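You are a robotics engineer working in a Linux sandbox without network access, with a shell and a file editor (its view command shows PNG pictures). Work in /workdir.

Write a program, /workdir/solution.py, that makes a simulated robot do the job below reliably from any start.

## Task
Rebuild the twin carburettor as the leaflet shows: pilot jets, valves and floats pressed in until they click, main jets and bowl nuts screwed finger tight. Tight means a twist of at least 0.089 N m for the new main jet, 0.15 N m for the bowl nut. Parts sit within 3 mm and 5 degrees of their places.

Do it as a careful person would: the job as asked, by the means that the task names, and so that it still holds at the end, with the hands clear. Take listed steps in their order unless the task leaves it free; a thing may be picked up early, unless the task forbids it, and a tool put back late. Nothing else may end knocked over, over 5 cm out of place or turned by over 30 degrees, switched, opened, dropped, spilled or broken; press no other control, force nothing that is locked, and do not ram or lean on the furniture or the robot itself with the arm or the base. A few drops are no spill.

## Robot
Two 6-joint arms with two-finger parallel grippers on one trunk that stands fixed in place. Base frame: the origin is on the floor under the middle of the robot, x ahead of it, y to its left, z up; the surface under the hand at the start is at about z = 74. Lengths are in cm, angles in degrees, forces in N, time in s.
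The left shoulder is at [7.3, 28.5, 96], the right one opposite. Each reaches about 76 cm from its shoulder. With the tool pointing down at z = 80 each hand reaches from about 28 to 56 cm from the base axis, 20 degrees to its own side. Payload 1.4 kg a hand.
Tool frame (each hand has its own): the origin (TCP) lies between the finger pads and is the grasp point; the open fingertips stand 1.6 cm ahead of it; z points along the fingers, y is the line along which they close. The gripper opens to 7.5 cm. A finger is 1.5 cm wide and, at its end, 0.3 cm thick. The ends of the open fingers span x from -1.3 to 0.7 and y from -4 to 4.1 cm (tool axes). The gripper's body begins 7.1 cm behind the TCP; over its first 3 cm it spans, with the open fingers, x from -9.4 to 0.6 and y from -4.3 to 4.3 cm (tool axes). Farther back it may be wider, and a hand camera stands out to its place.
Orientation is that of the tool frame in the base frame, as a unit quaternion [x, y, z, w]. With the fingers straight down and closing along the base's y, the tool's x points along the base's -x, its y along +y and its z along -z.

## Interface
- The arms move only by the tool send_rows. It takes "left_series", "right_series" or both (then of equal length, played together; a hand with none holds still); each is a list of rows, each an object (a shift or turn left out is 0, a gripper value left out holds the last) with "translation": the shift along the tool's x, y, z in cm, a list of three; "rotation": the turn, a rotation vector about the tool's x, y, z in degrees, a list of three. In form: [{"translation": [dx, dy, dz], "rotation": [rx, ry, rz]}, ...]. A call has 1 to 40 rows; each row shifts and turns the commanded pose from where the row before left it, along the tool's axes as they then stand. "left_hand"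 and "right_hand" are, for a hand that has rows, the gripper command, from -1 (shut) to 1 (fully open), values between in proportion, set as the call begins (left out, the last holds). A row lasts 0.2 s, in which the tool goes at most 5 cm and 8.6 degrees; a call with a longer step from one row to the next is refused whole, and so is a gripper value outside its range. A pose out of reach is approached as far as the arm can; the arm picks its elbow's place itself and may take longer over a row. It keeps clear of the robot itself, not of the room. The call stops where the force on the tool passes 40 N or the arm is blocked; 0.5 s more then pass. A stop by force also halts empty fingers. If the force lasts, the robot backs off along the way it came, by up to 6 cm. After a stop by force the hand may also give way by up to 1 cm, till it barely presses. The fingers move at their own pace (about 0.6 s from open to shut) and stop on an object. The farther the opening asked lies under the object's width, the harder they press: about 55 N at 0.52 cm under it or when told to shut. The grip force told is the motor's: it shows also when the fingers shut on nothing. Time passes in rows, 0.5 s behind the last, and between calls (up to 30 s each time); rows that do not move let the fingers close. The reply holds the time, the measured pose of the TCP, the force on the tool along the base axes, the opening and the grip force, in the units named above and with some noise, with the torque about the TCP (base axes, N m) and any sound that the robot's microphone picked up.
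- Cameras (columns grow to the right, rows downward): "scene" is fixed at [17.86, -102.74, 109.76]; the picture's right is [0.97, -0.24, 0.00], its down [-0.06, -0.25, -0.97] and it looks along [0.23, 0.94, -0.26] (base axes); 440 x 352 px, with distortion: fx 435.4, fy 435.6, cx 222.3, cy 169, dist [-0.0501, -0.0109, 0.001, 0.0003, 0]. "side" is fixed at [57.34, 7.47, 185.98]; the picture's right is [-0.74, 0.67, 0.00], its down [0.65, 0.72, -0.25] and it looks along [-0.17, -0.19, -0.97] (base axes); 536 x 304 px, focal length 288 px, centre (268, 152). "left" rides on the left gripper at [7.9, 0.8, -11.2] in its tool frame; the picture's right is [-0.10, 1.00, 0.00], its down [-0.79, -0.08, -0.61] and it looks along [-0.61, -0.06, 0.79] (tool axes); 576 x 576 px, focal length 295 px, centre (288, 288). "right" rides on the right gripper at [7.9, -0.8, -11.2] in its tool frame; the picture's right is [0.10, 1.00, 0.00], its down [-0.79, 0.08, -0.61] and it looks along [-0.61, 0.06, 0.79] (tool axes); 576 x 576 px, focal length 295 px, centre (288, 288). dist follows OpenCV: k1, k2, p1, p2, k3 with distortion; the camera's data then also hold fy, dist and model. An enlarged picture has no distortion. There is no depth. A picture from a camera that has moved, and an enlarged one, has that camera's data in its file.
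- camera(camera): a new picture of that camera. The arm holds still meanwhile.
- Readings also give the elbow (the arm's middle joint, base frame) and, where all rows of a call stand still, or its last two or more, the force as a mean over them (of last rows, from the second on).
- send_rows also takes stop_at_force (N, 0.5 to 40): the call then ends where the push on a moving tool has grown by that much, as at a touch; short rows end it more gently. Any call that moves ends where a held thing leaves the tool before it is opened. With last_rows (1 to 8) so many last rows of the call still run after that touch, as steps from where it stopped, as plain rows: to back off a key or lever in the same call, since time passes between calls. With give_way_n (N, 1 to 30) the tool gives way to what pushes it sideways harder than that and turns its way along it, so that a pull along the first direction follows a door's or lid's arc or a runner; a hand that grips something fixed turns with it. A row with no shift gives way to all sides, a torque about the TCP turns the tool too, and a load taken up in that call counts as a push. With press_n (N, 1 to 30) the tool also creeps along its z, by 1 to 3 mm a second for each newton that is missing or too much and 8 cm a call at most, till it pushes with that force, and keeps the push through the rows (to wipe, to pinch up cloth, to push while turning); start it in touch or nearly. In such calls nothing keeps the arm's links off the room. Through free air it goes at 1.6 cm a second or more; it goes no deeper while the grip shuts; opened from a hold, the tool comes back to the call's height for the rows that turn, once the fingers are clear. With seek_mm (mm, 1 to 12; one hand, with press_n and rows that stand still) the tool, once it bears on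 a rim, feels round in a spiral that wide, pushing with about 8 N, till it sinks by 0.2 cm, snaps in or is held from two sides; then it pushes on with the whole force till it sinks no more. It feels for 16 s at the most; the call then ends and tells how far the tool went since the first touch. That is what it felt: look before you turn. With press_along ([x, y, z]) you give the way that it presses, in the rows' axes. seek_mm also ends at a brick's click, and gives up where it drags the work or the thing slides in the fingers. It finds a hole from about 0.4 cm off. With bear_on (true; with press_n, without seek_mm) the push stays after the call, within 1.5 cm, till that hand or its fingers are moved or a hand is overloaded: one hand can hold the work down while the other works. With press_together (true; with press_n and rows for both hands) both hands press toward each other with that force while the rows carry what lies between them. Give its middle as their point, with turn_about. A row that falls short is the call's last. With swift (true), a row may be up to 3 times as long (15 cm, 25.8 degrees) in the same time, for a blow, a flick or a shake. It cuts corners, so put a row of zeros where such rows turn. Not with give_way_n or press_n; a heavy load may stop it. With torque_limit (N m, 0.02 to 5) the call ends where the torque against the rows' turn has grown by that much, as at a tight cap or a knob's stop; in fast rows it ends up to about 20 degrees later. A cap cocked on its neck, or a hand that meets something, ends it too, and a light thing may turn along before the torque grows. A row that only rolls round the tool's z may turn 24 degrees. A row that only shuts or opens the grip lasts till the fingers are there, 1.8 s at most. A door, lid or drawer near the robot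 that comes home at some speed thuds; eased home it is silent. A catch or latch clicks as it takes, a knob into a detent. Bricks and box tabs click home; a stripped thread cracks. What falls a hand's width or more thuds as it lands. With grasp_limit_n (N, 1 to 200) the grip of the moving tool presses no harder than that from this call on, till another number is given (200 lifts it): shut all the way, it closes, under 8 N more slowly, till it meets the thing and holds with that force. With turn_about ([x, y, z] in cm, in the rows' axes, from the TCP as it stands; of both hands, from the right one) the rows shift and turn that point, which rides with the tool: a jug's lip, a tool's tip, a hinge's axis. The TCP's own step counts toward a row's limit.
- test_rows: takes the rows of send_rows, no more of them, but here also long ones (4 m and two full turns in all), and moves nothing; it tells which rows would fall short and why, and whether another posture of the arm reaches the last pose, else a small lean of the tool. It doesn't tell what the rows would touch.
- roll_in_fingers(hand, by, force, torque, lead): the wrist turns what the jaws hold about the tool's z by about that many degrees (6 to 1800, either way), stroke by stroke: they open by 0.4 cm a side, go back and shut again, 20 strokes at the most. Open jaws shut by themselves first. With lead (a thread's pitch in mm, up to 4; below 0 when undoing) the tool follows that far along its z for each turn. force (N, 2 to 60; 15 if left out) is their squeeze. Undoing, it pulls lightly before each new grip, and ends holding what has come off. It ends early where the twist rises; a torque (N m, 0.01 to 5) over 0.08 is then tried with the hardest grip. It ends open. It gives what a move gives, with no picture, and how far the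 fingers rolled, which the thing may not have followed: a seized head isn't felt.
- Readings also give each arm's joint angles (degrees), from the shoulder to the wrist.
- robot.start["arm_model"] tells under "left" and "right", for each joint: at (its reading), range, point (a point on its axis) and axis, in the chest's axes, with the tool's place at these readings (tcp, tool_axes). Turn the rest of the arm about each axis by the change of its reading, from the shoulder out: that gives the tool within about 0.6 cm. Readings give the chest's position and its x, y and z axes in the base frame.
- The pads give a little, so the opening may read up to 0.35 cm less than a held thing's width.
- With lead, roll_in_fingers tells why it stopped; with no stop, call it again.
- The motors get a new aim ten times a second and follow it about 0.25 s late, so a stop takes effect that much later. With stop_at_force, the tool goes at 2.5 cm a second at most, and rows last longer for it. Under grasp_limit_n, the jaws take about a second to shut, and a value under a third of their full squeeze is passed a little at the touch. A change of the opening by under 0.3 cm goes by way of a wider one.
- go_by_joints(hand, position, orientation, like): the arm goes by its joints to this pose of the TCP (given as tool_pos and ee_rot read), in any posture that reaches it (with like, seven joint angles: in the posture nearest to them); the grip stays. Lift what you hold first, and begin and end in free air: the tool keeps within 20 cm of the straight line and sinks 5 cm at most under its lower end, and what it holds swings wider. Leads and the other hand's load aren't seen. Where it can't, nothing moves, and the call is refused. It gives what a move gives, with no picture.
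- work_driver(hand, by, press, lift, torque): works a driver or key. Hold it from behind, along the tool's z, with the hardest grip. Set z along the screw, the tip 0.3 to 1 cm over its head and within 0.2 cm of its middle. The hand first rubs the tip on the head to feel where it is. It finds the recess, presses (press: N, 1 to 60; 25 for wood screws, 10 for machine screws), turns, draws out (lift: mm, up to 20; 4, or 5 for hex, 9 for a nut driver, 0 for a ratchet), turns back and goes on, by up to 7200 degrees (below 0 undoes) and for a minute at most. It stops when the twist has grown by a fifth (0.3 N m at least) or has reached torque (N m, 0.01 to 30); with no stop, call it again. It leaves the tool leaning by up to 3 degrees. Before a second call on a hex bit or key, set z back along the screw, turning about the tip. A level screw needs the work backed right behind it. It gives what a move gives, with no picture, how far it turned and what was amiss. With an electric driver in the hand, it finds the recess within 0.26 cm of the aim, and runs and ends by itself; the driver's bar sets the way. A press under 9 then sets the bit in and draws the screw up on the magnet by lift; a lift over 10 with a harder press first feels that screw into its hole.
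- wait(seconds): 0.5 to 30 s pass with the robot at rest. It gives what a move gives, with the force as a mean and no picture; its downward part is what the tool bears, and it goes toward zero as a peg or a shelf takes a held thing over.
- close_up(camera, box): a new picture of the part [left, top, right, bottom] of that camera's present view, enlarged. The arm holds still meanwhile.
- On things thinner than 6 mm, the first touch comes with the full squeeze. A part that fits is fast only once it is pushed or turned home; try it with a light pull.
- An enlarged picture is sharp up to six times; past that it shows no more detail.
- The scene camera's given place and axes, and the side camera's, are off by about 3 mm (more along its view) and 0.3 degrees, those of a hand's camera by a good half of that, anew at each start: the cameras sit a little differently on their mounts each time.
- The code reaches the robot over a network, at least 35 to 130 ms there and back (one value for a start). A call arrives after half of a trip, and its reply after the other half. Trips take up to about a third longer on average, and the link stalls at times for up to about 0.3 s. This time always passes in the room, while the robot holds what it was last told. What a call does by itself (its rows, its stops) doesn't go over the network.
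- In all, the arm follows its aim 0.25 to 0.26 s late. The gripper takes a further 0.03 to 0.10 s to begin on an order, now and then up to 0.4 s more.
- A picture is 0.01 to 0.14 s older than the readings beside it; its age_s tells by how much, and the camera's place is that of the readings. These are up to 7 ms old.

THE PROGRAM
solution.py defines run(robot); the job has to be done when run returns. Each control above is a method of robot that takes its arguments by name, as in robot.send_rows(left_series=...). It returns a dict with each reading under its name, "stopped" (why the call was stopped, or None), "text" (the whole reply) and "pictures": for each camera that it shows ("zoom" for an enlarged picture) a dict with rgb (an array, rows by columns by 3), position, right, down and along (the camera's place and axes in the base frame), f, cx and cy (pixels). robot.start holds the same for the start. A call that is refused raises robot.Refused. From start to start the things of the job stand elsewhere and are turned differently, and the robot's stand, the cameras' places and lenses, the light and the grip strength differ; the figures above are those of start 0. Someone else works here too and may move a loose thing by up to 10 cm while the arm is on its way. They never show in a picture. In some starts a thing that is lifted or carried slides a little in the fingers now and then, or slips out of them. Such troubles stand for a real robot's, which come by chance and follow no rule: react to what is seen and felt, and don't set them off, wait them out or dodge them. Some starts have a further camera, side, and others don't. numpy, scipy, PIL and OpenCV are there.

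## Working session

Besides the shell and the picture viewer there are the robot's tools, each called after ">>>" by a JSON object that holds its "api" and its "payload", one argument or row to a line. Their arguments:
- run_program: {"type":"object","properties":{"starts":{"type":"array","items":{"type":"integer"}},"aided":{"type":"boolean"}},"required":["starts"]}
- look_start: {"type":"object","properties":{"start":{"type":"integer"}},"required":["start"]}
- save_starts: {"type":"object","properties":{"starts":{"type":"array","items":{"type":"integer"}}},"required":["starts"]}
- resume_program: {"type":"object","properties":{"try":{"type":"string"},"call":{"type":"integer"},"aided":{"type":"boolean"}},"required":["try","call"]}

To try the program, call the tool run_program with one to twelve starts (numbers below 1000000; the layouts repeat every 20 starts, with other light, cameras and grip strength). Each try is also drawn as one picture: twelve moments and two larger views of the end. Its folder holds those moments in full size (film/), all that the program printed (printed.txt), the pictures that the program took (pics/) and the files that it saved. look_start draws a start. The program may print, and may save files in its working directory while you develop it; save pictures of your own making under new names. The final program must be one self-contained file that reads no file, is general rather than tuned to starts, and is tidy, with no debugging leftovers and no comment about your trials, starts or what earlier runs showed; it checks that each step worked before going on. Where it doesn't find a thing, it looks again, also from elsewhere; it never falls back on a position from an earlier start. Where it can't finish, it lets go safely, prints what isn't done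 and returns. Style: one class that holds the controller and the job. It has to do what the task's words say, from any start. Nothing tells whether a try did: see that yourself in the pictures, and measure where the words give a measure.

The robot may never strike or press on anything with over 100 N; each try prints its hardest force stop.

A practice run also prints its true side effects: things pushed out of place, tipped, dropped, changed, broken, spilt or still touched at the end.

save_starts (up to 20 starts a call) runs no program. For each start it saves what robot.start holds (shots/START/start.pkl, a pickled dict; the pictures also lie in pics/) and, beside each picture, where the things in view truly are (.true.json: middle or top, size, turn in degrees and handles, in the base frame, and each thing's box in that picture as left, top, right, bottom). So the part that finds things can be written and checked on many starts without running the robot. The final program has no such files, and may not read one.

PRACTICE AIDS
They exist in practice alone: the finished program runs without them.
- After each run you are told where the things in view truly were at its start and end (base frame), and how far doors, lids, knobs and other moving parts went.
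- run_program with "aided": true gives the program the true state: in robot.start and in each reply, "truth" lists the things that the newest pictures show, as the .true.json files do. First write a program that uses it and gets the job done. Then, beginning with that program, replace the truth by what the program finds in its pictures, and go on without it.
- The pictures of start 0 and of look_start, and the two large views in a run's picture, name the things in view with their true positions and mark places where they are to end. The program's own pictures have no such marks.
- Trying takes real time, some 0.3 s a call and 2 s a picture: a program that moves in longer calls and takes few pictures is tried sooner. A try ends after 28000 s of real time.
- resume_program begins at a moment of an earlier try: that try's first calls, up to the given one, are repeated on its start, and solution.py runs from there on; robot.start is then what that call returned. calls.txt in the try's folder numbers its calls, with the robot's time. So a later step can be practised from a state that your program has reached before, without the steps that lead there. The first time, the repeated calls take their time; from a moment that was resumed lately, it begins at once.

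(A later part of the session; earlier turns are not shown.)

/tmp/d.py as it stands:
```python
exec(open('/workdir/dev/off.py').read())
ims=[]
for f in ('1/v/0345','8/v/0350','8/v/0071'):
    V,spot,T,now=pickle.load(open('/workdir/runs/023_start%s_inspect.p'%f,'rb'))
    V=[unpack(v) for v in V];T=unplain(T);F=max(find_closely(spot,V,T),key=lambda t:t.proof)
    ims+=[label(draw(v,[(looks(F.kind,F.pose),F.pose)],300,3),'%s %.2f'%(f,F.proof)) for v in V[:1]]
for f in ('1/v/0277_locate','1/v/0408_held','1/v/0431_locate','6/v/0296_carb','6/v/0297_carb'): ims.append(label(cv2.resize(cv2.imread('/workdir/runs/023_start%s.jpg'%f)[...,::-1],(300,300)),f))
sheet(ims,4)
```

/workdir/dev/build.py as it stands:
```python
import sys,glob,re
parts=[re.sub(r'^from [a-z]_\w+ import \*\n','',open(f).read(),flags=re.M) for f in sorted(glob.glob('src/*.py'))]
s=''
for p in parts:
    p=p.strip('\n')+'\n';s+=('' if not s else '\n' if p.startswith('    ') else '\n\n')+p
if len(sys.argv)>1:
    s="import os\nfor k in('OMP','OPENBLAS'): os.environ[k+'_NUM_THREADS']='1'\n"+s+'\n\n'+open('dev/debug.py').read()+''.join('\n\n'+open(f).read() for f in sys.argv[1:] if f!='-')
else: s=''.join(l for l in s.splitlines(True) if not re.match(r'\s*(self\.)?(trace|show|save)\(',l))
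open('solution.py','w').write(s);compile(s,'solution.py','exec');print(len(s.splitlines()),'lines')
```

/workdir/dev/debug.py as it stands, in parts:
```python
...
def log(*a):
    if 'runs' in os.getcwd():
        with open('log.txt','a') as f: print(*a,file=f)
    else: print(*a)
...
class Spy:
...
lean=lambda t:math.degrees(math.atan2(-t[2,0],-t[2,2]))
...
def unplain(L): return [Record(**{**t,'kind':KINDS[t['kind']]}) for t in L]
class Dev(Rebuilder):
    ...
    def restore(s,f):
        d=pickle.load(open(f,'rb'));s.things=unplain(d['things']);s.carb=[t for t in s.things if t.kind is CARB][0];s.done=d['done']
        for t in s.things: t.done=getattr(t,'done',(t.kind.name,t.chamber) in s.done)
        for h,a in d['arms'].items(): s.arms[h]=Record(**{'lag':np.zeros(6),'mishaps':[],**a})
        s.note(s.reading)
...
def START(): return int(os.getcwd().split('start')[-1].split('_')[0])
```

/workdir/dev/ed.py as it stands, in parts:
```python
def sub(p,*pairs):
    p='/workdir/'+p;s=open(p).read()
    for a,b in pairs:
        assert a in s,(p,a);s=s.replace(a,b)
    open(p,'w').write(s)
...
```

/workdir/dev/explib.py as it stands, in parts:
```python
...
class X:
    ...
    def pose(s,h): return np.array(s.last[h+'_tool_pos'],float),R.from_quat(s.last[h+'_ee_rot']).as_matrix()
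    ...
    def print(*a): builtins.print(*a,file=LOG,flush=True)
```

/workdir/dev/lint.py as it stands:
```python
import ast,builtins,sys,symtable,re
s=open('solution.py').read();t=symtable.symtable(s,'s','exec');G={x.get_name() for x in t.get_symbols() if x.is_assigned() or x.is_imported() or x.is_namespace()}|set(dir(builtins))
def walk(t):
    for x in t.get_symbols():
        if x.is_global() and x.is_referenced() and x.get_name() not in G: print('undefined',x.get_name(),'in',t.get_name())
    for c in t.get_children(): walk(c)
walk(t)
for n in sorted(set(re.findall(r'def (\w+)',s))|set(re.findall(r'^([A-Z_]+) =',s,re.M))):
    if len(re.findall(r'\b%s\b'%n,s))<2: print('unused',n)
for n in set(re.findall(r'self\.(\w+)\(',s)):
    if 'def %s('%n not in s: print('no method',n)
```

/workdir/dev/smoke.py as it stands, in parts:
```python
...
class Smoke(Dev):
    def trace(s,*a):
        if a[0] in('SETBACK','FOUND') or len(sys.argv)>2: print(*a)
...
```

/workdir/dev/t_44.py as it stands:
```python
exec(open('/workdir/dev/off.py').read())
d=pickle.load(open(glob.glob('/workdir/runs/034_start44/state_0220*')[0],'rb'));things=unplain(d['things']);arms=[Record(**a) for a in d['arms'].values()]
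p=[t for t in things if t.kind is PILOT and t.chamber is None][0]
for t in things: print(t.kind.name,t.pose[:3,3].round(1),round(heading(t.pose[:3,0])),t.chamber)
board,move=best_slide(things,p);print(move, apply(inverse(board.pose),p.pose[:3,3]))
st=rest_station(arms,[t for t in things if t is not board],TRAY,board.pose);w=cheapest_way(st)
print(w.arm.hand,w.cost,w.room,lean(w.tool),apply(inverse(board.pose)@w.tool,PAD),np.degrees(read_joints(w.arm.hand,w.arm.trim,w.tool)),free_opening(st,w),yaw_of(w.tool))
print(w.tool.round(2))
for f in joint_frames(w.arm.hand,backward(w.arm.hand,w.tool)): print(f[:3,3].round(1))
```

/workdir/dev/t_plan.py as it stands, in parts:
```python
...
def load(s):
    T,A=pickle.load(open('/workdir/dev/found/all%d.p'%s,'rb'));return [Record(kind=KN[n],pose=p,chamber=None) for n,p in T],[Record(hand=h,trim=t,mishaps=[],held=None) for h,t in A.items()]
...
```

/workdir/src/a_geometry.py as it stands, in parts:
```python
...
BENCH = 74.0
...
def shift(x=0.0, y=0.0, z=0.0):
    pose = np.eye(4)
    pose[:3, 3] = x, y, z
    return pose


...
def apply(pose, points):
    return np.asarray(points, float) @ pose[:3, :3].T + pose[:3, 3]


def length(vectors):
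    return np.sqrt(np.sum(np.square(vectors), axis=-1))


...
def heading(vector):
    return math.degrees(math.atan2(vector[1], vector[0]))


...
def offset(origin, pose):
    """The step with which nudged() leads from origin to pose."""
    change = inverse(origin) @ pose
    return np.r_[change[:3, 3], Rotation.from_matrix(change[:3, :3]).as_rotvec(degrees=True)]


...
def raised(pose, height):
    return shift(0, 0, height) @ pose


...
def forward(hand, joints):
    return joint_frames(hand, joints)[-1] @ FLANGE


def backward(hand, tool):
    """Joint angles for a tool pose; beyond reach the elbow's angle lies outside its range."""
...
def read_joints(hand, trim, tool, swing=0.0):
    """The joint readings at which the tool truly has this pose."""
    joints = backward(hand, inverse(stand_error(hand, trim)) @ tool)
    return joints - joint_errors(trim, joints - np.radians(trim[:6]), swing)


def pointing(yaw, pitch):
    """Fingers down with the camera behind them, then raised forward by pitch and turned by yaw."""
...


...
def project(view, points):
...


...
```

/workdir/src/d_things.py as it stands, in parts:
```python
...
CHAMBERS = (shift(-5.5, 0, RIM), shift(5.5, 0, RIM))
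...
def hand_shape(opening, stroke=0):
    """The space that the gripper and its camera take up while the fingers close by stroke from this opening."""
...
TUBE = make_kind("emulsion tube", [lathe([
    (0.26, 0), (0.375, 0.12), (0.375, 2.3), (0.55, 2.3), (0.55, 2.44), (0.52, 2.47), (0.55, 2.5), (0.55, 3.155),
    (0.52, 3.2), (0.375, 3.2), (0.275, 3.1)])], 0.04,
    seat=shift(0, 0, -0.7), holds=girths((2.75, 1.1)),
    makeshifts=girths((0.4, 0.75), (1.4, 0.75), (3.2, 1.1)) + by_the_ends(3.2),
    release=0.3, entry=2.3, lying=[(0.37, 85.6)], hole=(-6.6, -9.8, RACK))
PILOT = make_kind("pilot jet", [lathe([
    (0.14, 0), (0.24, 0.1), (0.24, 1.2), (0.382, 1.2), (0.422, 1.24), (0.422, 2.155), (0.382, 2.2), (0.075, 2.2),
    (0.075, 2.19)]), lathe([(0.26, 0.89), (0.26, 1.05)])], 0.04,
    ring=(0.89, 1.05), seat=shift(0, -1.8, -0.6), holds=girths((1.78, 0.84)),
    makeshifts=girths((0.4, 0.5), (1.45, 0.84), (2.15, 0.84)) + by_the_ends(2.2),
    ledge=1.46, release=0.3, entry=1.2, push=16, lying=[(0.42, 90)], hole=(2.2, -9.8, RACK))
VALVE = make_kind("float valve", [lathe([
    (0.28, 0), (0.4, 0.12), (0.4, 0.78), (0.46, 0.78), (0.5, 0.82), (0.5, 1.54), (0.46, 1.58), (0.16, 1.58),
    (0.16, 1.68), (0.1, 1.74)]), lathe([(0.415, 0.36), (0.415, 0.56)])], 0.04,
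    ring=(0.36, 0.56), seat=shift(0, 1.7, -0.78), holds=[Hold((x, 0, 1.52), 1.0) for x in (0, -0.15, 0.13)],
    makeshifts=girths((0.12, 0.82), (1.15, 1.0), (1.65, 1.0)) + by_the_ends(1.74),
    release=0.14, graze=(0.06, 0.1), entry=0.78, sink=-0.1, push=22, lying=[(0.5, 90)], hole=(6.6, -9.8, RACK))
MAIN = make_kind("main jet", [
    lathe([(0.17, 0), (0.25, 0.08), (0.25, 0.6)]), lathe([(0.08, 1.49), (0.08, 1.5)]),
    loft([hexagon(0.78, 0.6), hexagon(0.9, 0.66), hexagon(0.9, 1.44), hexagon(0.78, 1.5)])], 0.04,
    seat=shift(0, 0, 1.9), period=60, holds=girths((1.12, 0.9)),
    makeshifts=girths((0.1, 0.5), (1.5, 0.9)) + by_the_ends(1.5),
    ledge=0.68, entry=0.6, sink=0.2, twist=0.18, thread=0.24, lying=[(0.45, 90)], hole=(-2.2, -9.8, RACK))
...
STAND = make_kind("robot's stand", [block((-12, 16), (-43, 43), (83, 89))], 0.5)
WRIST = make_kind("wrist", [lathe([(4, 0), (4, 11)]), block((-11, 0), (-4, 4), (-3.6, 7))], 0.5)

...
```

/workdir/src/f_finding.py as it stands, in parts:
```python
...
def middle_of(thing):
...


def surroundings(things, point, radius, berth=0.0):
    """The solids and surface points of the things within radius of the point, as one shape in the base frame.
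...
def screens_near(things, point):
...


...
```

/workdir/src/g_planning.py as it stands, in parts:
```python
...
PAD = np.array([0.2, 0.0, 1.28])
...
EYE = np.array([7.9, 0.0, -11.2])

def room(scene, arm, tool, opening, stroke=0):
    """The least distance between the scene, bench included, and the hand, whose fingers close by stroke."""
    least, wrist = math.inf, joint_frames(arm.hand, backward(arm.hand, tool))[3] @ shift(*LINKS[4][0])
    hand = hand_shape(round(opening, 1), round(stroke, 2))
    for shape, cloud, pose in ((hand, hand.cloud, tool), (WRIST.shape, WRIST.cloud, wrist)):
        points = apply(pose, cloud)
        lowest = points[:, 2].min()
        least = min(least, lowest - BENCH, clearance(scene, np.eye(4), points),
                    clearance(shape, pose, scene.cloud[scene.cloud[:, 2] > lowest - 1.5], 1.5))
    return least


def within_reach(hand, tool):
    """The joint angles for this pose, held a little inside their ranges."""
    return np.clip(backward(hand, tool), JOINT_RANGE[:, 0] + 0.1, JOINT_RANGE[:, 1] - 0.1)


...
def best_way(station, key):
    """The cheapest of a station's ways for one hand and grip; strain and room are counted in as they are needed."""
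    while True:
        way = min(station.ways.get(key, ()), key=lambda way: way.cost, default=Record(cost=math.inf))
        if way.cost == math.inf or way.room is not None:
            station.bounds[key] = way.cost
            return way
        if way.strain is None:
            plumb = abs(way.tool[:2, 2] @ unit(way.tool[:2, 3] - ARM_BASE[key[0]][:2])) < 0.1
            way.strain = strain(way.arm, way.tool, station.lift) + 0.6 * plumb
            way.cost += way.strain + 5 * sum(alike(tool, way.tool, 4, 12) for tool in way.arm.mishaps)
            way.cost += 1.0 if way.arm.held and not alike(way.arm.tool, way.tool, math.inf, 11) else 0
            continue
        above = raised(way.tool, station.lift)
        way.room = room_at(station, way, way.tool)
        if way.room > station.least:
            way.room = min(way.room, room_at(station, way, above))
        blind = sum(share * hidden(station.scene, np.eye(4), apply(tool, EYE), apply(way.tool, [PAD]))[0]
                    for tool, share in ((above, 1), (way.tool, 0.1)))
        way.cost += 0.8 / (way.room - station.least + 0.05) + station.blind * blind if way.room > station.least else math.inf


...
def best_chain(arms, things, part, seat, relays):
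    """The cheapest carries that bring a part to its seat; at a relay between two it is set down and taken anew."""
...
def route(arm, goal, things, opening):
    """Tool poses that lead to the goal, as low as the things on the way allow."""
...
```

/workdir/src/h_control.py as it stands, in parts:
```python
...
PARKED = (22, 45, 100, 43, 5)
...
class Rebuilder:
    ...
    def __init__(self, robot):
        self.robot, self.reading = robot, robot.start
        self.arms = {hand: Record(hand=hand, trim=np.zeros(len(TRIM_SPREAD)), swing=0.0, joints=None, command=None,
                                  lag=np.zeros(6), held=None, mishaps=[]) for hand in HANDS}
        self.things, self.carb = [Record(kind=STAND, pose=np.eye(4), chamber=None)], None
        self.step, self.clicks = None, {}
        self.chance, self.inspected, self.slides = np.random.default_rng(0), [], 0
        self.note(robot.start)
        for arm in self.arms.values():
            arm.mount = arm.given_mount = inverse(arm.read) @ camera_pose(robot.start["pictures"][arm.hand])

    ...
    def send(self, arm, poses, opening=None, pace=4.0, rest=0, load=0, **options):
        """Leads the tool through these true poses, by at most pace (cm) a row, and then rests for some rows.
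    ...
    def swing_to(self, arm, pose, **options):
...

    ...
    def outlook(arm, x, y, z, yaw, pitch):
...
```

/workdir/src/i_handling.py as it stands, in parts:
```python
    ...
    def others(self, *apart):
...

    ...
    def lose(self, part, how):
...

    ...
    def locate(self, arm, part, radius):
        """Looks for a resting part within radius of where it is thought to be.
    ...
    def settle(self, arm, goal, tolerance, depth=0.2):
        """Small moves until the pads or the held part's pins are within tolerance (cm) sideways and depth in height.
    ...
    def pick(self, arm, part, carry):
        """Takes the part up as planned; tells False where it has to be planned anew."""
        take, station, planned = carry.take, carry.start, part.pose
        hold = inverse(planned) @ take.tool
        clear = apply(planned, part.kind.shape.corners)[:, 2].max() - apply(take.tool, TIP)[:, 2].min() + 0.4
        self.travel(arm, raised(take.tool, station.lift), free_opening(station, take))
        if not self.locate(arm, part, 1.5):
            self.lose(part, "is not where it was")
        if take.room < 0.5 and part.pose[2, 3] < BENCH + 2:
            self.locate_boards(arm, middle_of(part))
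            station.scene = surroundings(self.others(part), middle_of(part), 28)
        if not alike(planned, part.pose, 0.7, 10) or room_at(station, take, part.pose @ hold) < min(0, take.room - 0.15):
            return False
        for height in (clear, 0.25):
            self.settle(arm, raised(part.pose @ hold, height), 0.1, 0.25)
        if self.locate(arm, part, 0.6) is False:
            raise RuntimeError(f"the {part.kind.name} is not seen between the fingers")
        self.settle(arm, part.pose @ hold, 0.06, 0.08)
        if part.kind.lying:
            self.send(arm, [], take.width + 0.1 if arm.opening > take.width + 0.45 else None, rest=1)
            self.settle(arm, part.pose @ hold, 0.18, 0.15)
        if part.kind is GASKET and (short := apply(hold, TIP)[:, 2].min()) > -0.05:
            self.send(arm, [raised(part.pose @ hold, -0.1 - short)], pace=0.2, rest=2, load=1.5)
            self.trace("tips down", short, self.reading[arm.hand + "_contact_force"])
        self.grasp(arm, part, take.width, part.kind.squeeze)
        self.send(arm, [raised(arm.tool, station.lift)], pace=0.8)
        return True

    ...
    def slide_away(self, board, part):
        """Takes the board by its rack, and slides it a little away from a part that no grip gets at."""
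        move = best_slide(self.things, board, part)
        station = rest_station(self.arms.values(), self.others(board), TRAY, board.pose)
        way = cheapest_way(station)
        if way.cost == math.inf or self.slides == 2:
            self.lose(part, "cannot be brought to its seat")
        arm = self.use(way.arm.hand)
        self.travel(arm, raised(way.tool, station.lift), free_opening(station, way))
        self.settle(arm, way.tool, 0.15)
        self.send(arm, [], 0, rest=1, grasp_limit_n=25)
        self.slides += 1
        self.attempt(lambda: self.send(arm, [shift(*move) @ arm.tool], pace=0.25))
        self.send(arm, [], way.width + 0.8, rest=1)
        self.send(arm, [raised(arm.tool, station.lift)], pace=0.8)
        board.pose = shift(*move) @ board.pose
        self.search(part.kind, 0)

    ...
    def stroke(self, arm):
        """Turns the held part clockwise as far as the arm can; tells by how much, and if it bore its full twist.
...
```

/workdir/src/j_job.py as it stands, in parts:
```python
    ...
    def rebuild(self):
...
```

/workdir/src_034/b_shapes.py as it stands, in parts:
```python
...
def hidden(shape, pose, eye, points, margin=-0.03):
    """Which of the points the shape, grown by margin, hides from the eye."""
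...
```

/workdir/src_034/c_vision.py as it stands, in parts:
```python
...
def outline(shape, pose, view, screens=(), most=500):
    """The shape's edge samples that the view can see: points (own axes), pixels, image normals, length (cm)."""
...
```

View /workdir/pics/m.jpg

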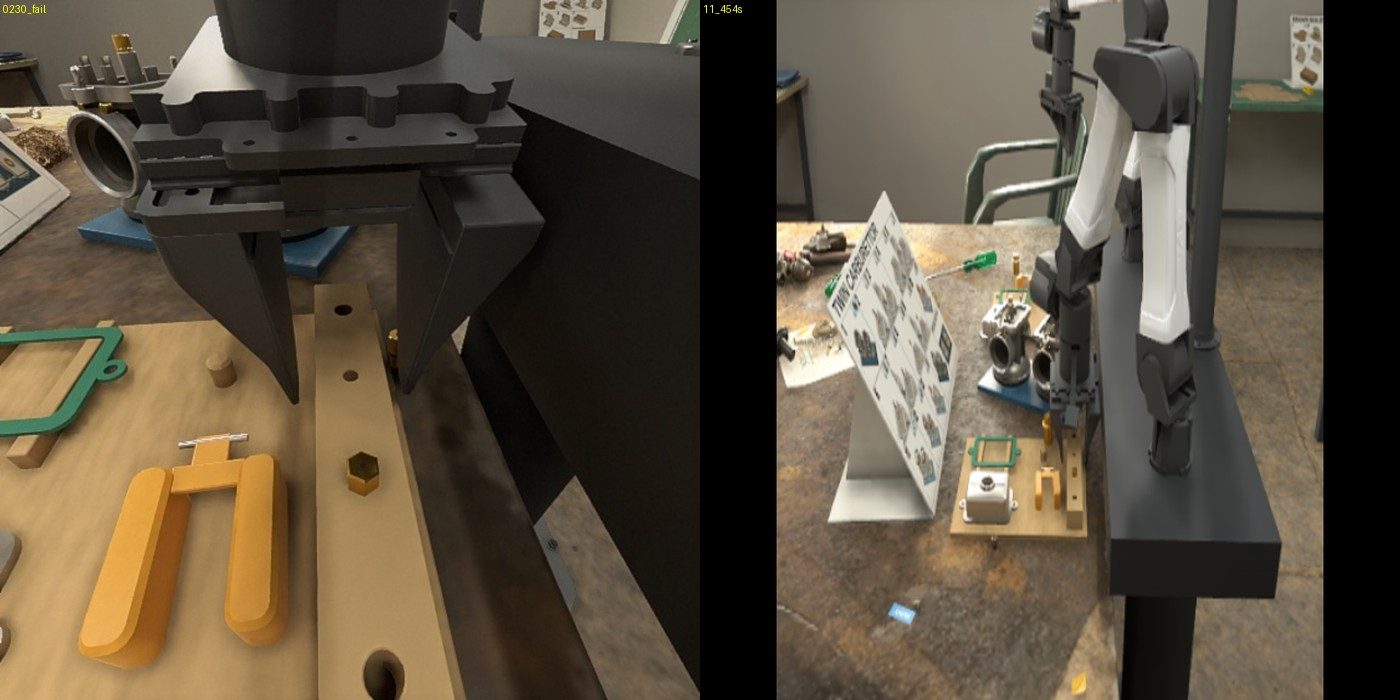

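```bash
cd /workdir && cat > dev/x_self.py <<'E'
MAXFAILS=99
def run(robot):
    s=Dev(Spy(robot));arm=s.arms['left'];scene=surroundings(s.things,np.zeros(3),200)
    s.swing_to(s.arms['right'],s.outlook(s.arms['right'],*PARKED))
    first=True
    for op in (4.2,1.5):
      for yaw,pitch,y,z in ((-90,10,16,77.8),(-90,10,10,77.8),(-60,0,12,77),(-30,-10,12,77),(0,-10,12,77),(0,-20,20,77),(0,-30,20,77),(-30,-30,12,77),(0,0,12,77),(0,10,12,77),(0,30,12,77),(-120,0,12,77),(-140,20,12,77)):
        T=shift(30,y,z)@pointing(yaw,pitch)
        s.swing_to(arm,forward('left',within_reach('left',raised(T,22))),opening=op,rest=2)
        def test(x):
            a=offset(s.robot.cmd['left'],shift(4)@T);b=offset(shift(4)@T,shift(x-30)@T)
            return robot.test_rows(left_series=[{'translation':r[:3].tolist(),'rotation':r[3:].tolist()} for r in (a,b)])['text']
        ok=test(33.9);lo,hi=12,33.9;why=''
        if first: log(ok);first=False
        for i in range(8):
            m=(lo+hi)/2;t=test(m)
            if t[:40]==ok[:40]: hi=m
            else: lo=m;why=t
        P=shift(hi-30)@T
        log(op,yaw,pitch,y,'x %.1f'%hi,'room %.2f'%room(scene,arm,raised(P,.0),op),np.degrees(backward('left',P)).round(),why[:150].replace('\n',' '))
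E
python dev/build.py dev/x_self.py; cat >> dev/t_44.py <<'E'
R=forward(w.arm.hand,read_joints(w.arm.hand,w.arm.trim,w.tool));print(R.round(2),room(surroundings(things[:1],np.zeros(3),200),w.arm,R,4.2))
E
sed -i 's/board,move=best_slide(things,p)/board=[t for t in things if t.kind is TRAY][0];move=best_slide(things,board,p)/' dev/t_44.py; python dev/t_44.py | tail -4
```

```text
2299 lines
[[-0.07  1.   -0.05 20.84]
 [ 0.98  0.06 -0.19 16.54]
 [-0.19 -0.06 -0.98 77.72]
 [ 0.    0.    0.    1.  ]] 0.28867530822753906
```

>>> {"api": "run_program", "payload": {
  "starts": [3],
  "aided": true
}}

```text
start 3: the program ran to its end; ended at 82 s after 261 calls; force stops 0; side effects: none; picture: runs/036_start3/film.png
truly, at the start (base frame, cm): twin carburettor middle [54.0, -10.7, 80.2], turned -97.0 degrees; emulsion tube middle [37.5, 4.2, 76.4], turned 42.0 degrees; bowl gasket middle [52.8, 9.0, 75.9], turned -90.0 degrees; carburettor bowl middle [56.8, 25.3, 76.3], turned -166.0 degrees; emulsion tube middle [40.9, -8.8, 75.6], turned -144.0 degrees; bowl gasket middle [52.8, -41.0, 75.9], turned -90.0 degrees; carburettor bowl middle [53.2, -28.9, 76.5], turned 104.0 degrees; new main jet middle [37.2, 16.2, 77.5], turned -90.0 degrees; new pilot jet middle [45.7, 16.8, 75.9], turned -95.0 degrees; float valve middle [49.0, 14.6, 75.7], turned 140.0 degrees; carburettor float middle [44.6, 31.5, 75.2], turned -170.0 degrees; bowl nut middle [44.0, 21.1, 76.7], turned -121.0 degrees; new main jet middle [37.2, -33.8, 77.5], turned -90.0 degrees; new pilot jet middle [39.8, -43.9, 75.9], turned 35.0 degrees; float valve middle [44.3, -36.6, 75.7], turned -57.0 degrees; carburettor float middle [36.1, -18.2, 75.2], turned 157.0 degrees
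truly, at the end (base frame, cm): twin carburettor middle [54.0, -10.7, 80.2], turned -97.0 degrees; emulsion tube middle [37.5, 4.2, 76.4], turned 42.0 degrees; bowl gasket middle [52.8, 9.0, 75.9], turned -90.0 degrees; carburettor bowl middle [56.8, 25.3, 76.3], turned -166.0 degrees; bowl gasket middle [52.8, -41.0, 75.9], turned -90.0 degrees; carburettor bowl middle [53.2, -28.9, 76.5], turned 104.0 degrees; new main jet middle [37.2, 16.2, 77.5], turned -90.0 degrees; new pilot jet middle [45.7, 16.8, 75.9], turned -95.0 degrees; float valve middle [49.0, 14.6, 75.7], turned 140.0 degrees; carburettor float middle [44.6, 31.5, 75.2], turned -170.0 degrees; bowl nut middle [44.0, 21.1, 76.7], turned -121.0 degrees; new main jet middle [37.2, -33.8, 77.5], turned -90.0 degrees; new pilot jet middle [39.8, -43.9, 75.9], turned 35.0 degrees; float valve middle [44.3, -36.6, 75.7], turned -57.0 degrees; carburettor float middle [36.1, -18.2, 75.2], turned 157.0 degrees; bowl nut middle [54.1, -52.2, 75.9], turned -54.0 degrees
```

```bash
cd /workdir && cat runs/036_start3/log.txt | cut -c1-230
```

```text
every row is in reach
4.2 -90 10 16 x 20.9 room 0.10 [-46.   7.  59.  17.  -7.  44.] left hand would fall short: row 2 (row 2: the arm would meet the robot's body; short by 0.4 cm and 0.0 degrees; no clear posture reaches the last pose
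4.2 -90 10 10 x 20.9 room 0.10 [-55.  15.  49.  18.  -6.  34.] left hand would fall short: row 2 (row 2: the arm would meet the robot's body; short by 0.4 cm and 0.0 degrees; no clear posture reaches the last pose
4.2 -60 0 12 x 20.5 room -0.60 [-53.  21.  43.  25.  -0.   7.] left hand would fall short: row 2 (row 2: the arm would meet the robot's body; short by 0.4 cm and 0.0 degrees; no clear posture reaches the last pose
4.2 -30 -10 12 x 18.2 room -0.07 [-50.  27.  38.  34.  -3. -19.] left hand would fall short: row 2 (row 2: the arm would meet the robot's body; short by 0.4 cm and 0.0 degrees; no clear posture reaches the last pose
4.2 0 -10 12 x 16.4 room 0.05 [-46.  21.  47.  28.  -7. -45.] left hand would fall short: row 2 (row 2: the arm would meet the robot's body; short by 0.4 cm and 0.0 degrees; no clear posture reaches the last pose
4.2 0 -20 20 x 15.9 room 0.50 [-27.  23.  52.  33.  -9. -25.] left hand would fall short: row 2 (row 2: the arm would meet the robot's body; short by 0.4 cm and 0.0 degrees; no clear posture reaches the last pose
4.2 0 -30 20 x 15.4 room 0.97 [-25.  32.  45.  40. -12. -22.] left hand would fall short: row 2 (row 2: the arm would meet the robot's body; short by 0.4 cm and 0.0 degrees; no clear posture reaches the last pose
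4.2 -30 -30 12 x 17.2 room 0.74 [-48.  43.  21.  54.  -9. -16.] left hand would fall short: row 2 (row 2: the arm would meet the robot's body; short by 0.4 cm and 0.0 degrees; no clear posture reaches the last pose
4.2 0 0 12 x 16.8 room -0.60 [-50.  15.  53.  22.   0. -50.] left hand would fall short: row 2 (row 2: the arm would meet the robot's body; short by 0.4 cm and 0.0 degrees; no clear posture reaches the last pose
4.2 0 10 12 x 26.7 room -1.80 [-39.  20.  43.  19.   6. -39.] left hand would fall short: row 2 (row 2: the arm would meet the robot's body; short by 0.4 cm and 0.0 degrees; no clear posture reaches the last pose
4.2 0 30 12 x 31.2 room -0.80 [-41.  18.  51.  -3.  19. -37.] left hand would fall short: row 2 (row 2: the arm would meet the robot's body; short by 0.4 cm and 0.0 degrees; no clear posture reaches the last pose
4.2 -120 0 12 x 24.7 room 0.00 [-53.  21.  44.  25.  -0.  67.] left hand would fall short: row 2 (row 2: the arm would meet the robot's body; short by 0.4 cm and 0.0 degrees; no clear posture reaches the last pose
4.2 -140 20 12 x 24.1 room -0.35 [-41.  18.  46.  29. -20.  99.] left hand would fall short: row 2 (row 2: the arm would meet the robot's body; short by 0.5 cm and 0.0 degrees; no clear posture reaches the last pose
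1.5 -90 10 16 x 20.0 room -0.74 [-48.   5.  61.  16.  -7.  42.] left hand would fall short: row 2 (row 2: the arm would meet the robot's body; short by 0.3 cm and 0.0 degrees; no clear posture reaches the last pose
1.5 -90 10 10 x 20.0 room -0.74 [-57.  14.  50.  18.  -5.  33.] left hand would fall short: row 2 (row 2: the arm would meet the robot's body; short by 0.3 cm and 0.0 degrees; no clear posture reaches the last pose
1.5 -60 0 12 x 19.4 room -0.60 [-54.  20.  45.  25.  -0.   6.] left hand would fall short: row 2 (row 2: the arm would meet the robot's body; short by 0.3 cm and 0.0 degrees; no clear posture reaches the last pose
1.5 -30 -10 12 x 17.5 room -0.07 [-51.  26.  40.  34.  -4. -20.] left hand would fall short: row 2 (row 2: the arm would meet the robot's body; short by 0.4 cm and 0.0 degrees; no clear posture reaches the last pose
1.5 0 -10 12 x 16.4 room 0.05 [-46.  21.  47.  28.  -7. -45.] left hand would fall short: row 2 (row 2: the arm would meet the robot's body; short by 0.4 cm and 0.0 degrees; no clear posture reaches the last pose
1.5 0 -20 20 x 15.9 room 0.50 [-27.  23.  52.  33.  -9. -25.] left hand would fall short: row 2 (row 2: the arm would meet the robot's body; short by 0.4 cm and 0.0 degrees; no clear posture reaches the last pose
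1.5 0 -30 20 x 15.5 room 0.94 [-25.  32.  45.  40. -12. -22.] left hand would fall short: row 2 (row 2: the arm would meet the robot's body; short by 0.4 cm and 0.0 degrees; no clear posture reaches the last pose
1.5 -30 -30 12 x 16.5 room 0.35 [-49.  43.  23.  53.  -9. -16.] left hand would fall short: row 2 (row 2: the arm would meet the robot's body; short by 0.4 cm and 0.0 degrees; no clear posture reaches the last pose
1.5 0 0 12 x 16.8 room -0.60 [-50.  15.  53.  22.   0. -50.] left hand would fall short: row 2 (row 2: the arm would meet the robot's body; short by 0.4 cm and 0.0 degrees; no clear posture reaches the last pose
1.5 0 10 12 x 26.6 room -1.89 [-39.  20.  43.  19.   6. -39.] left hand would fall short: row 2 (row 2: the arm would meet the robot's body; short by 0.5 cm and 0.0 degrees; no clear posture reaches the last pose
1.5 0 30 12 x 31.2 room -0.83 [-41.  18.  51.  -3.  19. -37.] left hand would fall short: row 2 (row 2: the arm would meet the robot's body; short by 0.4 cm and 0.0 degrees; no clear posture reaches the last pose
1.5 -120 0 12 x 24.2 room 0.00 [-54.  21.  44.  25.  -0.  66.] left hand would fall short: row 2 (row 2: the arm would meet the robot's body; short by 0.3 cm and 0.0 degrees; no clear posture reaches the last pose
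1.5 -140 20 12 x 23.5 room -0.88 [-42.  17.  48.  28. -20.  98.] left hand would fall short: row 2 (row 2: the arm would meet the robot's body; short by 0.3 cm and 0.0 degrees; no clear posture reaches the last pose
```

```bash
cd /workdir && python - <<'E'
exec(open('/workdir/dev/ed.py').read())
sub('src/g_planning.py',
('''def room(scene, arm, tool, opening, stroke=0):
    """The least distance between the scene, bench included, and the hand, whose fingers close by stroke."""''','''def room(scene, arm, tool, opening, stroke=0, floor=BENCH):
    """The least distance between the scene, its floor included, and the hand, whose fingers close by stroke."""'''),
('least = min(least, lowest - BENCH,','least = min(least, lowest - floor,'),
('''def within_reach(hand, tool):''','''def cramp(arm, tool, opening):
    """How near (cm) the hand is to being kept off the robot's stand; the robot judges that by its raw readings."""
    read = forward(arm.hand, read_joints(arm.hand, arm.trim, tool))
    return 1.5 - room(surroundings([OWN_STAND], read[:3, 3], 25), arm, read, opening, floor=0)


def within_reach(hand, tool):'''),
('''        way.cost += 0.8 / (way.room - station.least + 0.05) + station.blind * blind if way.room > station.least else math.inf
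''','''        way.cost += station.blind * blind + (3 * cramp(way.arm, way.tool, way.width + 1) if way.tool[0, 3] < 30 else 0)
        way.cost += 0.8 / (way.room - station.least + 0.05) if way.room > station.least else math.inf
'''))
sub('src/d_things.py',('''WRIST = make_kind''','''OWN_STAND = Record(kind=STAND, pose=np.eye(4), chamber=None)
WRIST = make_kind'''))
sub('src/h_control.py',('[Record(kind=STAND, pose=np.eye(4), chamber=None)], None','[OWN_STAND], None'))
sub('src/i_handling.py',('self.settle(arm, way.tool, 0.15)','self.settle(arm, way.tool, 0.4, 0.5)'))
E
dev/lg 034 44 93 160 200 | grep -v settled | head
```

```text
93 t192 locate [-.01 -.08 .06] [-. -.1 -. ] share .80 len 16.8
93 t192 SEATED? [-.06 -.05 .06 -.02 -.1 -. ]
93 t192 DONE emulsion tube 0 cpu 63 [([25.7, -4.2, 85.7], 0), ([18.2, -40.1, 75.6], 0)]
93 t192 ===== emulsion tube 1 0
93 t192 PLAN [ 17.7 -40.4 75.7] up 1.00 [r -20/.58>-20/.03 c9 @[35.5 -9. 84.1]]
95 t199 out of sight
95 t199 SETBACK the emulsion tube is not where it was
97 t203 ===== emulsion tube 1 1
152 t294 FOUND ['pilot jet'] [[18.6, 12.3, 76.2], [46.8, 39.3, 74.6], [47.1, -58.8, 74.6], [49.5, 39.9, 74.6], [42.0, -5.1, 74.6], [51.9, -17.4, 74.6], [23.1, 3.3, 74.6], [15.3, -6.9, 74.6]]
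157 t340 INSPECT [18.6 12.3 76.2] 2 pilot jet .75 [18.9 12.5 75.1] [-. -. 1.]; pilot jet .68 [18.9 12.7 75.3] [-. -. 1.]; pilot jet .36 [18.9 12.4 76. ] [ . . -1.];
```

```bash
cd /workdir && cat > dev/t_44b.py <<'E'
exec(open('/workdir/dev/off.py').read())
d=pickle.load(open(glob.glob('/workdir/runs/034_start44/state_0093*')[0],'rb'));things=unplain(d['things']);arms=[Record(**a) for a in d['arms'].values()]
p=[t for t in things if t.kind is TUBE and t.chamber is None][0];carb=things[1];oth=[t for t in things if t is not p]
c=best_chain(arms,oth,p,carb.pose@CHAMBERS[1]@TUBE.seat,3).carries[0];w=c.take;print(w.cost,w.room,lean(w.tool),cramp(w.arm,w.tool,2),heading(w.tool[:3,1])-90)
for pitch in (-20,-30):
  for op in (1.4,2.5):
    T=raised(shift(*apply(w.tool,PAD))@pointing(heading(w.tool[:3,1])-90,pitch)@shift(*-PAD),2.5)
    v=Record(pose=T@w.arm.mount,f=295,centre=np.array([288,288]),rgb=np.zeros((576,576,3)),screens=[(hand_shape(op),T,.05)])
    print(pitch,op,v.pose[:3,3],project(v,middle_of(p)),[outline(TUBE.shape,p.pose,v,s,60).length for s in (v.screens,screens_near(oth,middle_of(p)),v.screens+screens_near(oth,middle_of(p)))],2*TUBE.size,hidden(c.start.scene,np.eye(4),apply(T,EYE),apply(w.tool,[PAD])))
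E
python dev/t_44b.py;  dev/lg 034 44 157 170 200 | grep -v settled | head
```

```text
5.083029142095914 0.5849952697753906 -19.910964035609183 0.6514551043510437 -50.00008747392135
-20 1.4 [ 15.06 -38.6   94.01] [287.   245.65] [18.240000000000002, 1.92, 1.92] 7.116178749862879 [False]
-20 2.5 [ 15.06 -38.6   94.01] [287.   245.65] [18.240000000000002, 1.92, 1.92] 7.116178749862879 [False]
-30 1.4 [ 16.73 -40.59  94.32] [286.11 255.79] [14.88, 14.88, 14.88] 7.116178749862879 [False]
-30 2.5 [ 16.73 -40.59  94.32] [286.11 255.79] [14.88, 14.88, 14.88] 7.116178749862879 [False]
157 t340 INSPECT [18.6 12.3 76.2] 2 pilot jet .75 [18.9 12.5 75.1] [-. -. 1.]; pilot jet .68 [18.9 12.7 75.3] [-. -. 1.]; pilot jet .36 [18.9 12.4 76. ] [ . . -1.];
157 t340 PLAN [ 17.6 -40.5 75.7] up 1.00 [r -30/.66>-30/-.02 c13 @[35.5 -9. 84.1]]
160 t352 locate [.11 .02 .15] [ .3 -.3 -. ] share .86 len 15.0
164 t355 locate [ .01 -.1 .04] [-.2 -.8 . ] share .91 len 14.4
169 t359 shut .97 29.9 [. . 2.75]
170 t360 bring 5.54 -.02 [15. 26. 16. 51. 30. 83.]
```

```bash
cd /workdir && python - <<'E'
exec(open('/workdir/dev/ed.py').read())
sub('src/i_handling.py',('''        if not self.locate(arm, part, 1.5):
            self.lose(part, "is not where it was")
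''','''        there = self.locate(arm, part, 1.5)
        if there is None:
            raise RuntimeError(f"the {part.kind.name} is out of the hand's sight")
        if not there:
            self.lose(part, "is not where it was")
'''))
E
for s in 027_start30 027_start31 034_start40; do grep -E "DONE|END" runs/$s/log.txt | awk '{for(i=1;i<=NF;i++) if($i=="cpu") printf "%s:%s ", $1, $(i+1)}'; echo; done; cat dev/smoke.py | head -50
```

```text
88:46 113:48 146:52 181:53 213:71 256:77 363:83 483:88 517:90 543:91 576:92 608:93 639:94 674:95 788:103 974:119 975:119.12 
89:41 124:43 155:48 180:49 211:63 267:124 392:131 504:137 537:138 623:154 656:155 686:156 719:157 754:158 866:166 975:172 976:172.39 
122:54 157:55 399:70 427:72 630:316 668:322 819:331 941:335 999:339 1026:340 1131:362 1160:363 1196:365 1232:366 1498:403 1621:408 1622:408.47 
# offline smoke test: fake robot that follows its rows; survey replaced by a saved one, fits accept the expected pose
exec(open('/workdir/dev/off.py').read())
S=int(sys.argv[1]);MAXFAILS=3;JOINT_DRAG=JOINT_DRAG*0;dragged=lambda *a:np.zeros(6)
class Fake:
    class Refused(Exception): pass
    def __init__(s):
        s.start=pickle.load(open('/workdir/shots/%d/start.pkl'%S,'rb'));s.start.pop('truth',0);s.o={k:v for k,v in s.start.items() if k!='pictures'};s.turned=0
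    def send_rows(s,**k):
        o=dict(s.o,stopped=None,text='')
        for h in HANDS:
            if h+'_series' not in k: continue
            T=shift(*o[h+'_tool_pos']);T[:3,:3]=Rotation.from_quat(o[h+'_ee_rot']).as_matrix();arm=R.arms[h]
            for r in k[h+'_series']: T=nudged(T,r['translation']+r['rotation'])
            if arm.held and arm.held.chamber is None:
                P=true_tool(h,arm.trim,backward(h,T),arm.swing)@arm.held.grip;low=apply(P,arm.held.kind.cloud)[:,2].min()-floor_at(R.things,P[:3,3])
                if low<0 and T[2,3]<o[h+'_tool_pos'][2]: T=raised(T,-low)
            o[h+'_tool_pos'],o[h+'_ee_rot']=T[:3,3],Rotation.from_matrix(T[:3,:3]).as_quat()
            if h+'_hand' in k: o[h+'_opening']=max((k[h+'_hand']+1)*3.75,getattr(s,'width',0)-.1)
            if arm.held and arm.held.kind.push and len(k[h+'_series'])>3 and not any(k[h+'_series'][-3]['translation']): o['text']='heard: snap'
            o[h+'_ft_torque']=[0,0,1]
            if 'torque_limit' in k:
                s.turned+=1
                if s.turned%4>1: o.update({'stopped':'torque grew',h+'_tool_pos':s.o[h+'_tool_pos'],h+'_ee_rot':s.o[h+'_ee_rot']})
        s.o=o;return o
    def close_up(s,camera,box): raise Exception('no pictures')
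class Smoke(Dev):
    def trace(s,*a):
        if a[0] in('SETBACK','FOUND') or len(sys.argv)>2: print(*a)
    def show(s,tag,*a):
        if tag=='plan': print(a[0].kind.name[:8],*['[%s %.0f/%.2f>%.0f/%.2f c%.0f]'%(k.hand[0],lean(k.take.tool),k.take.room,lean(k.leave.tool),k.leave.room,k.cost) for k in a[1]],end='; ',flush=True)
    def save(s,*a): pass
    def survey(s,x): return survey(S).views
    def look(s,arm,point,width):
        v=s.placed(Record(hand=arm.hand,rgb=np.zeros((576,576,3),np.uint8)+np.uint8([9,99,9]),f=295,cache={},swing=arm.swing,centre=np.array([288,288]),opening=arm.opening,joints=arm.joints));return v
    def inspect(s,spot):
        for n,p in pickle.load(open('/workdir/dev/found/all%d.p'%S,'rb'))[0]:
            if KINDS[n].lying and p[2,2]<.7: admit([Record(kind=KINDS[n],pose=p,chamber=None,done=False,proof=1)],[],s.things,.5)
def match(shape,poses,*a): return Record(pose=poses[0],share=.7,length=99)
def log(*a): pass
R=Smoke(Spy(Fake()));R.done=[];g=R.grasp
def grasp(arm,part,w,f): R.robot.r.width=w;g(arm,part,w,f)
R.grasp=grasp;R.rebuild();print(S,R.robot.n,'calls',time.process_time())
```

```bash
cd /workdir && cat > dev/x_full.py <<'E'
import traceback
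RESUME=None;MAXFAILS=9;CLUMSY=True;UNTIL=None
class Clumsy(Dev):
    def travel(s,arm,goal,opening=None):
        p=arm.held
        if p and s.step in s.todrop and length((arm.tool-goal)[:3,3])>10:
            s.todrop.remove(s.step);R=route(arm,goal,s.others(p),arm.opening);k=int(len(R)*s.rnd.uniform(.1,.85))
            s.send(arm,R[:k]);s.send(arm,R[k:k+2],p.width+1);s.send(arm,[],0,rest=2)
            s.drops.append((p.kind.name,apply(arm.tool,PAD)));log('DROP',s.drops[-1]);raise RuntimeError('dropped on purpose')
        super().travel(arm,goal,opening)
    def do_step(s,kind,ch,n):
        if n>=4 and CLUMSY and kind in(PILOT,VALVE,MAIN): s.skip.append((kind.name,ch));s.trace('SETBACK SKIPPED',kind.name,ch);s.fails-=3;return
        return super().do_step(kind,ch,n)
    def steps_left(s): return [(k,c) for k,c in super().steps_left() if (k.name,c) not in s.skip]
def run(robot):
    s=Clumsy(Spy(robot,int(RESUME.split('state_')[1][:4]) if RESUME else 0));s.done=[];s.drops=[];s.skip=[];s.rnd=np.random.default_rng(START())
    s.todrop=[(('pilot jet','float valve','main jet')[START()%3],1)] if CLUMSY else []
    try:
        if RESUME: s.restore(RESUME)
        s.rebuild()
    except Exception: log('CRASH',traceback.format_exc())
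    s.trace('END',len(s.done),'cpu',time.process_time(),'mem',resource.getrusage(0).ru_maxrss//1024)
E
python dev/build.py dev/x_full.py; python dev/lint.py; (timeout 400 python dev/smoke.py 3 > /tmp/s1.txt 2>&1 &); timeout 400 python dev/smoke.py 12 2>&1 | tail -8 | cut -c1-1500; cat /tmp/s1.txt | tail -8 | cut -c1-1500; free -m
```

```text
2312 lines
unused __getattr__
unused from_truth
unused yaw_of
    arm = self.take_head(part)
  File "/tmp/all_11999.py", line 2020, in take_head
    self.travel(arm, raised(plan.tool, 1.6), kind.holds[0][2] + 1.2)
    ~~~~~~~~~~~^^^^^^^^^^^^^^^^^^^^^^^^^^^^^^^^^^^^^^^^^^^^^^^^^^^^^
  File "/tmp/all_11999.py", line 1768, in travel
    poses = route(arm, eased(arm, goal), self.others(arm.held), max(arm.opening, opening or 0))
                                                                                 ^^^^^^^^^^^^
ValueError: The truth value of an array with more than one element is ambiguous. Use a.any() or a.all()
    arm = self.take_head(part)
  File "/tmp/all_11998.py", line 2020, in take_head
    self.travel(arm, raised(plan.tool, 1.6), kind.holds[0][2] + 1.2)
    ~~~~~~~~~~~^^^^^^^^^^^^^^^^^^^^^^^^^^^^^^^^^^^^^^^^^^^^^^^^^^^^^
  File "/tmp/all_11998.py", line 1768, in travel
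    poses = route(arm, eased(arm, goal), self.others(arm.held), max(arm.opening, opening or 0))
                                                                                 ^^^^^^^^^^^^
ValueError: The truth value of an array with more than one element is ambiguous. Use a.any() or a.all()
               total        used        free      shared  buff/cache   available
Mem:            3984         383        3469          13         394        3601
Swap:              0           0           0
```

```bash
cd /workdir && sed -i 's/kind.holds\[0\]\[2\]/kind.holds[0].width/g' src/i_handling.py && grep -n "hold\[\|holds\[0\]\[" src/*.py; python dev/build.py dev/x_full.py; (timeout 400 python dev/smoke.py 3 > /tmp/s1.txt 2>&1 &); timeout 400 python dev/smoke.py 12 2>&1 | tail -8 | cut -c1-900; sleep 20; cat /tmp/s1.txt | tail -8 | cut -c1-900
```

```text
2312 lines
FOUND ['pilot jet'] [[31.2, 3.3, 75.4], [51.6, 30.6, 74.6], [48.6, -8.1, 74.6], [20.7, -40.8, 74.6], [54.3, 31.5, 74.6], [48.3, -3.0, 75.4], [25.5, 38.4, 74.6], [26.4, 40.2, 74.6]]
emulsion [r 10/1.50>10/0.10 c4]; emulsion [r -10/1.50>-10/0.10 c6]; pilot je [l 15/0.18>15/0.22 c5] [r 50/0.22>-40/0.18 c19]; pilot je [r 55/0.33>-35/0.20 c18]; pilot je [r 10/0.97>10/0.13 c4]; float va [r 10/0.96>10/0.07 c6]; float va [r 10/1.14>10/0.07 c6]; main jet [r 10/0.26>10/0.13 c5]; main jet [r 10/0.20>10/0.13 c6]; float [l 8/1.15>20/0.19 c9]; float [r 10/1.03>10/1.09 c3] [r 10/1.09>10/0.24 c6]; float [r 10/1.50>10/0.24 c6]; gasket [r 10/0.81>10/-0.03 c8]; gasket [r 10/0.81>10/-0.03 c8]; bowl [l 14/1.50>20/0.37 c7]; bowl [r 10/1.11>10/0.41 c5]; bowl nut [l 20/1.50>20/0.26 c5]; bowl nut [r 10/1.50>10/0.28 c3]; The carburettor is rebuilt.
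12 428 calls 118.420143922
FOUND [] []
emulsion [r 30/0.15>30/0.01 c9]; emulsion [r 20/1.50>20/0.05 c5]; pilot je [r 35/1.35>35/0.20 c9]; pilot je [r 10/0.49>10/0.13 c5]; float va [r 35/0.54>35/-0.03 c20]; float va [r 15/1.05>15/0.05 c8]; main jet [r 30/0.12>30/0.07 c9]; main jet [r 20/0.17>20/0.08 c7]; float [l 40/0.94>40/0.13 c13]; float [r 10/1.01>10/1.01 c4] [r 20/0.95>20/0.18 c6]; float [r 20/1.50>20/0.18 c6]; gasket [l 40/0.65>40/-0.03 c13]; gasket [r 10/0.79>10/-0.03 c9]; bowl [l 45/1.10>40/0.32 c11]; bowl [r 20/1.23>20/0.37 c5]; bowl nut [l 40/1.50>40/0.26 c8]; bowl nut [r 20/1.50>20/0.26 c4]; The carburettor is rebuilt.
3 418 calls 98.057960838
```

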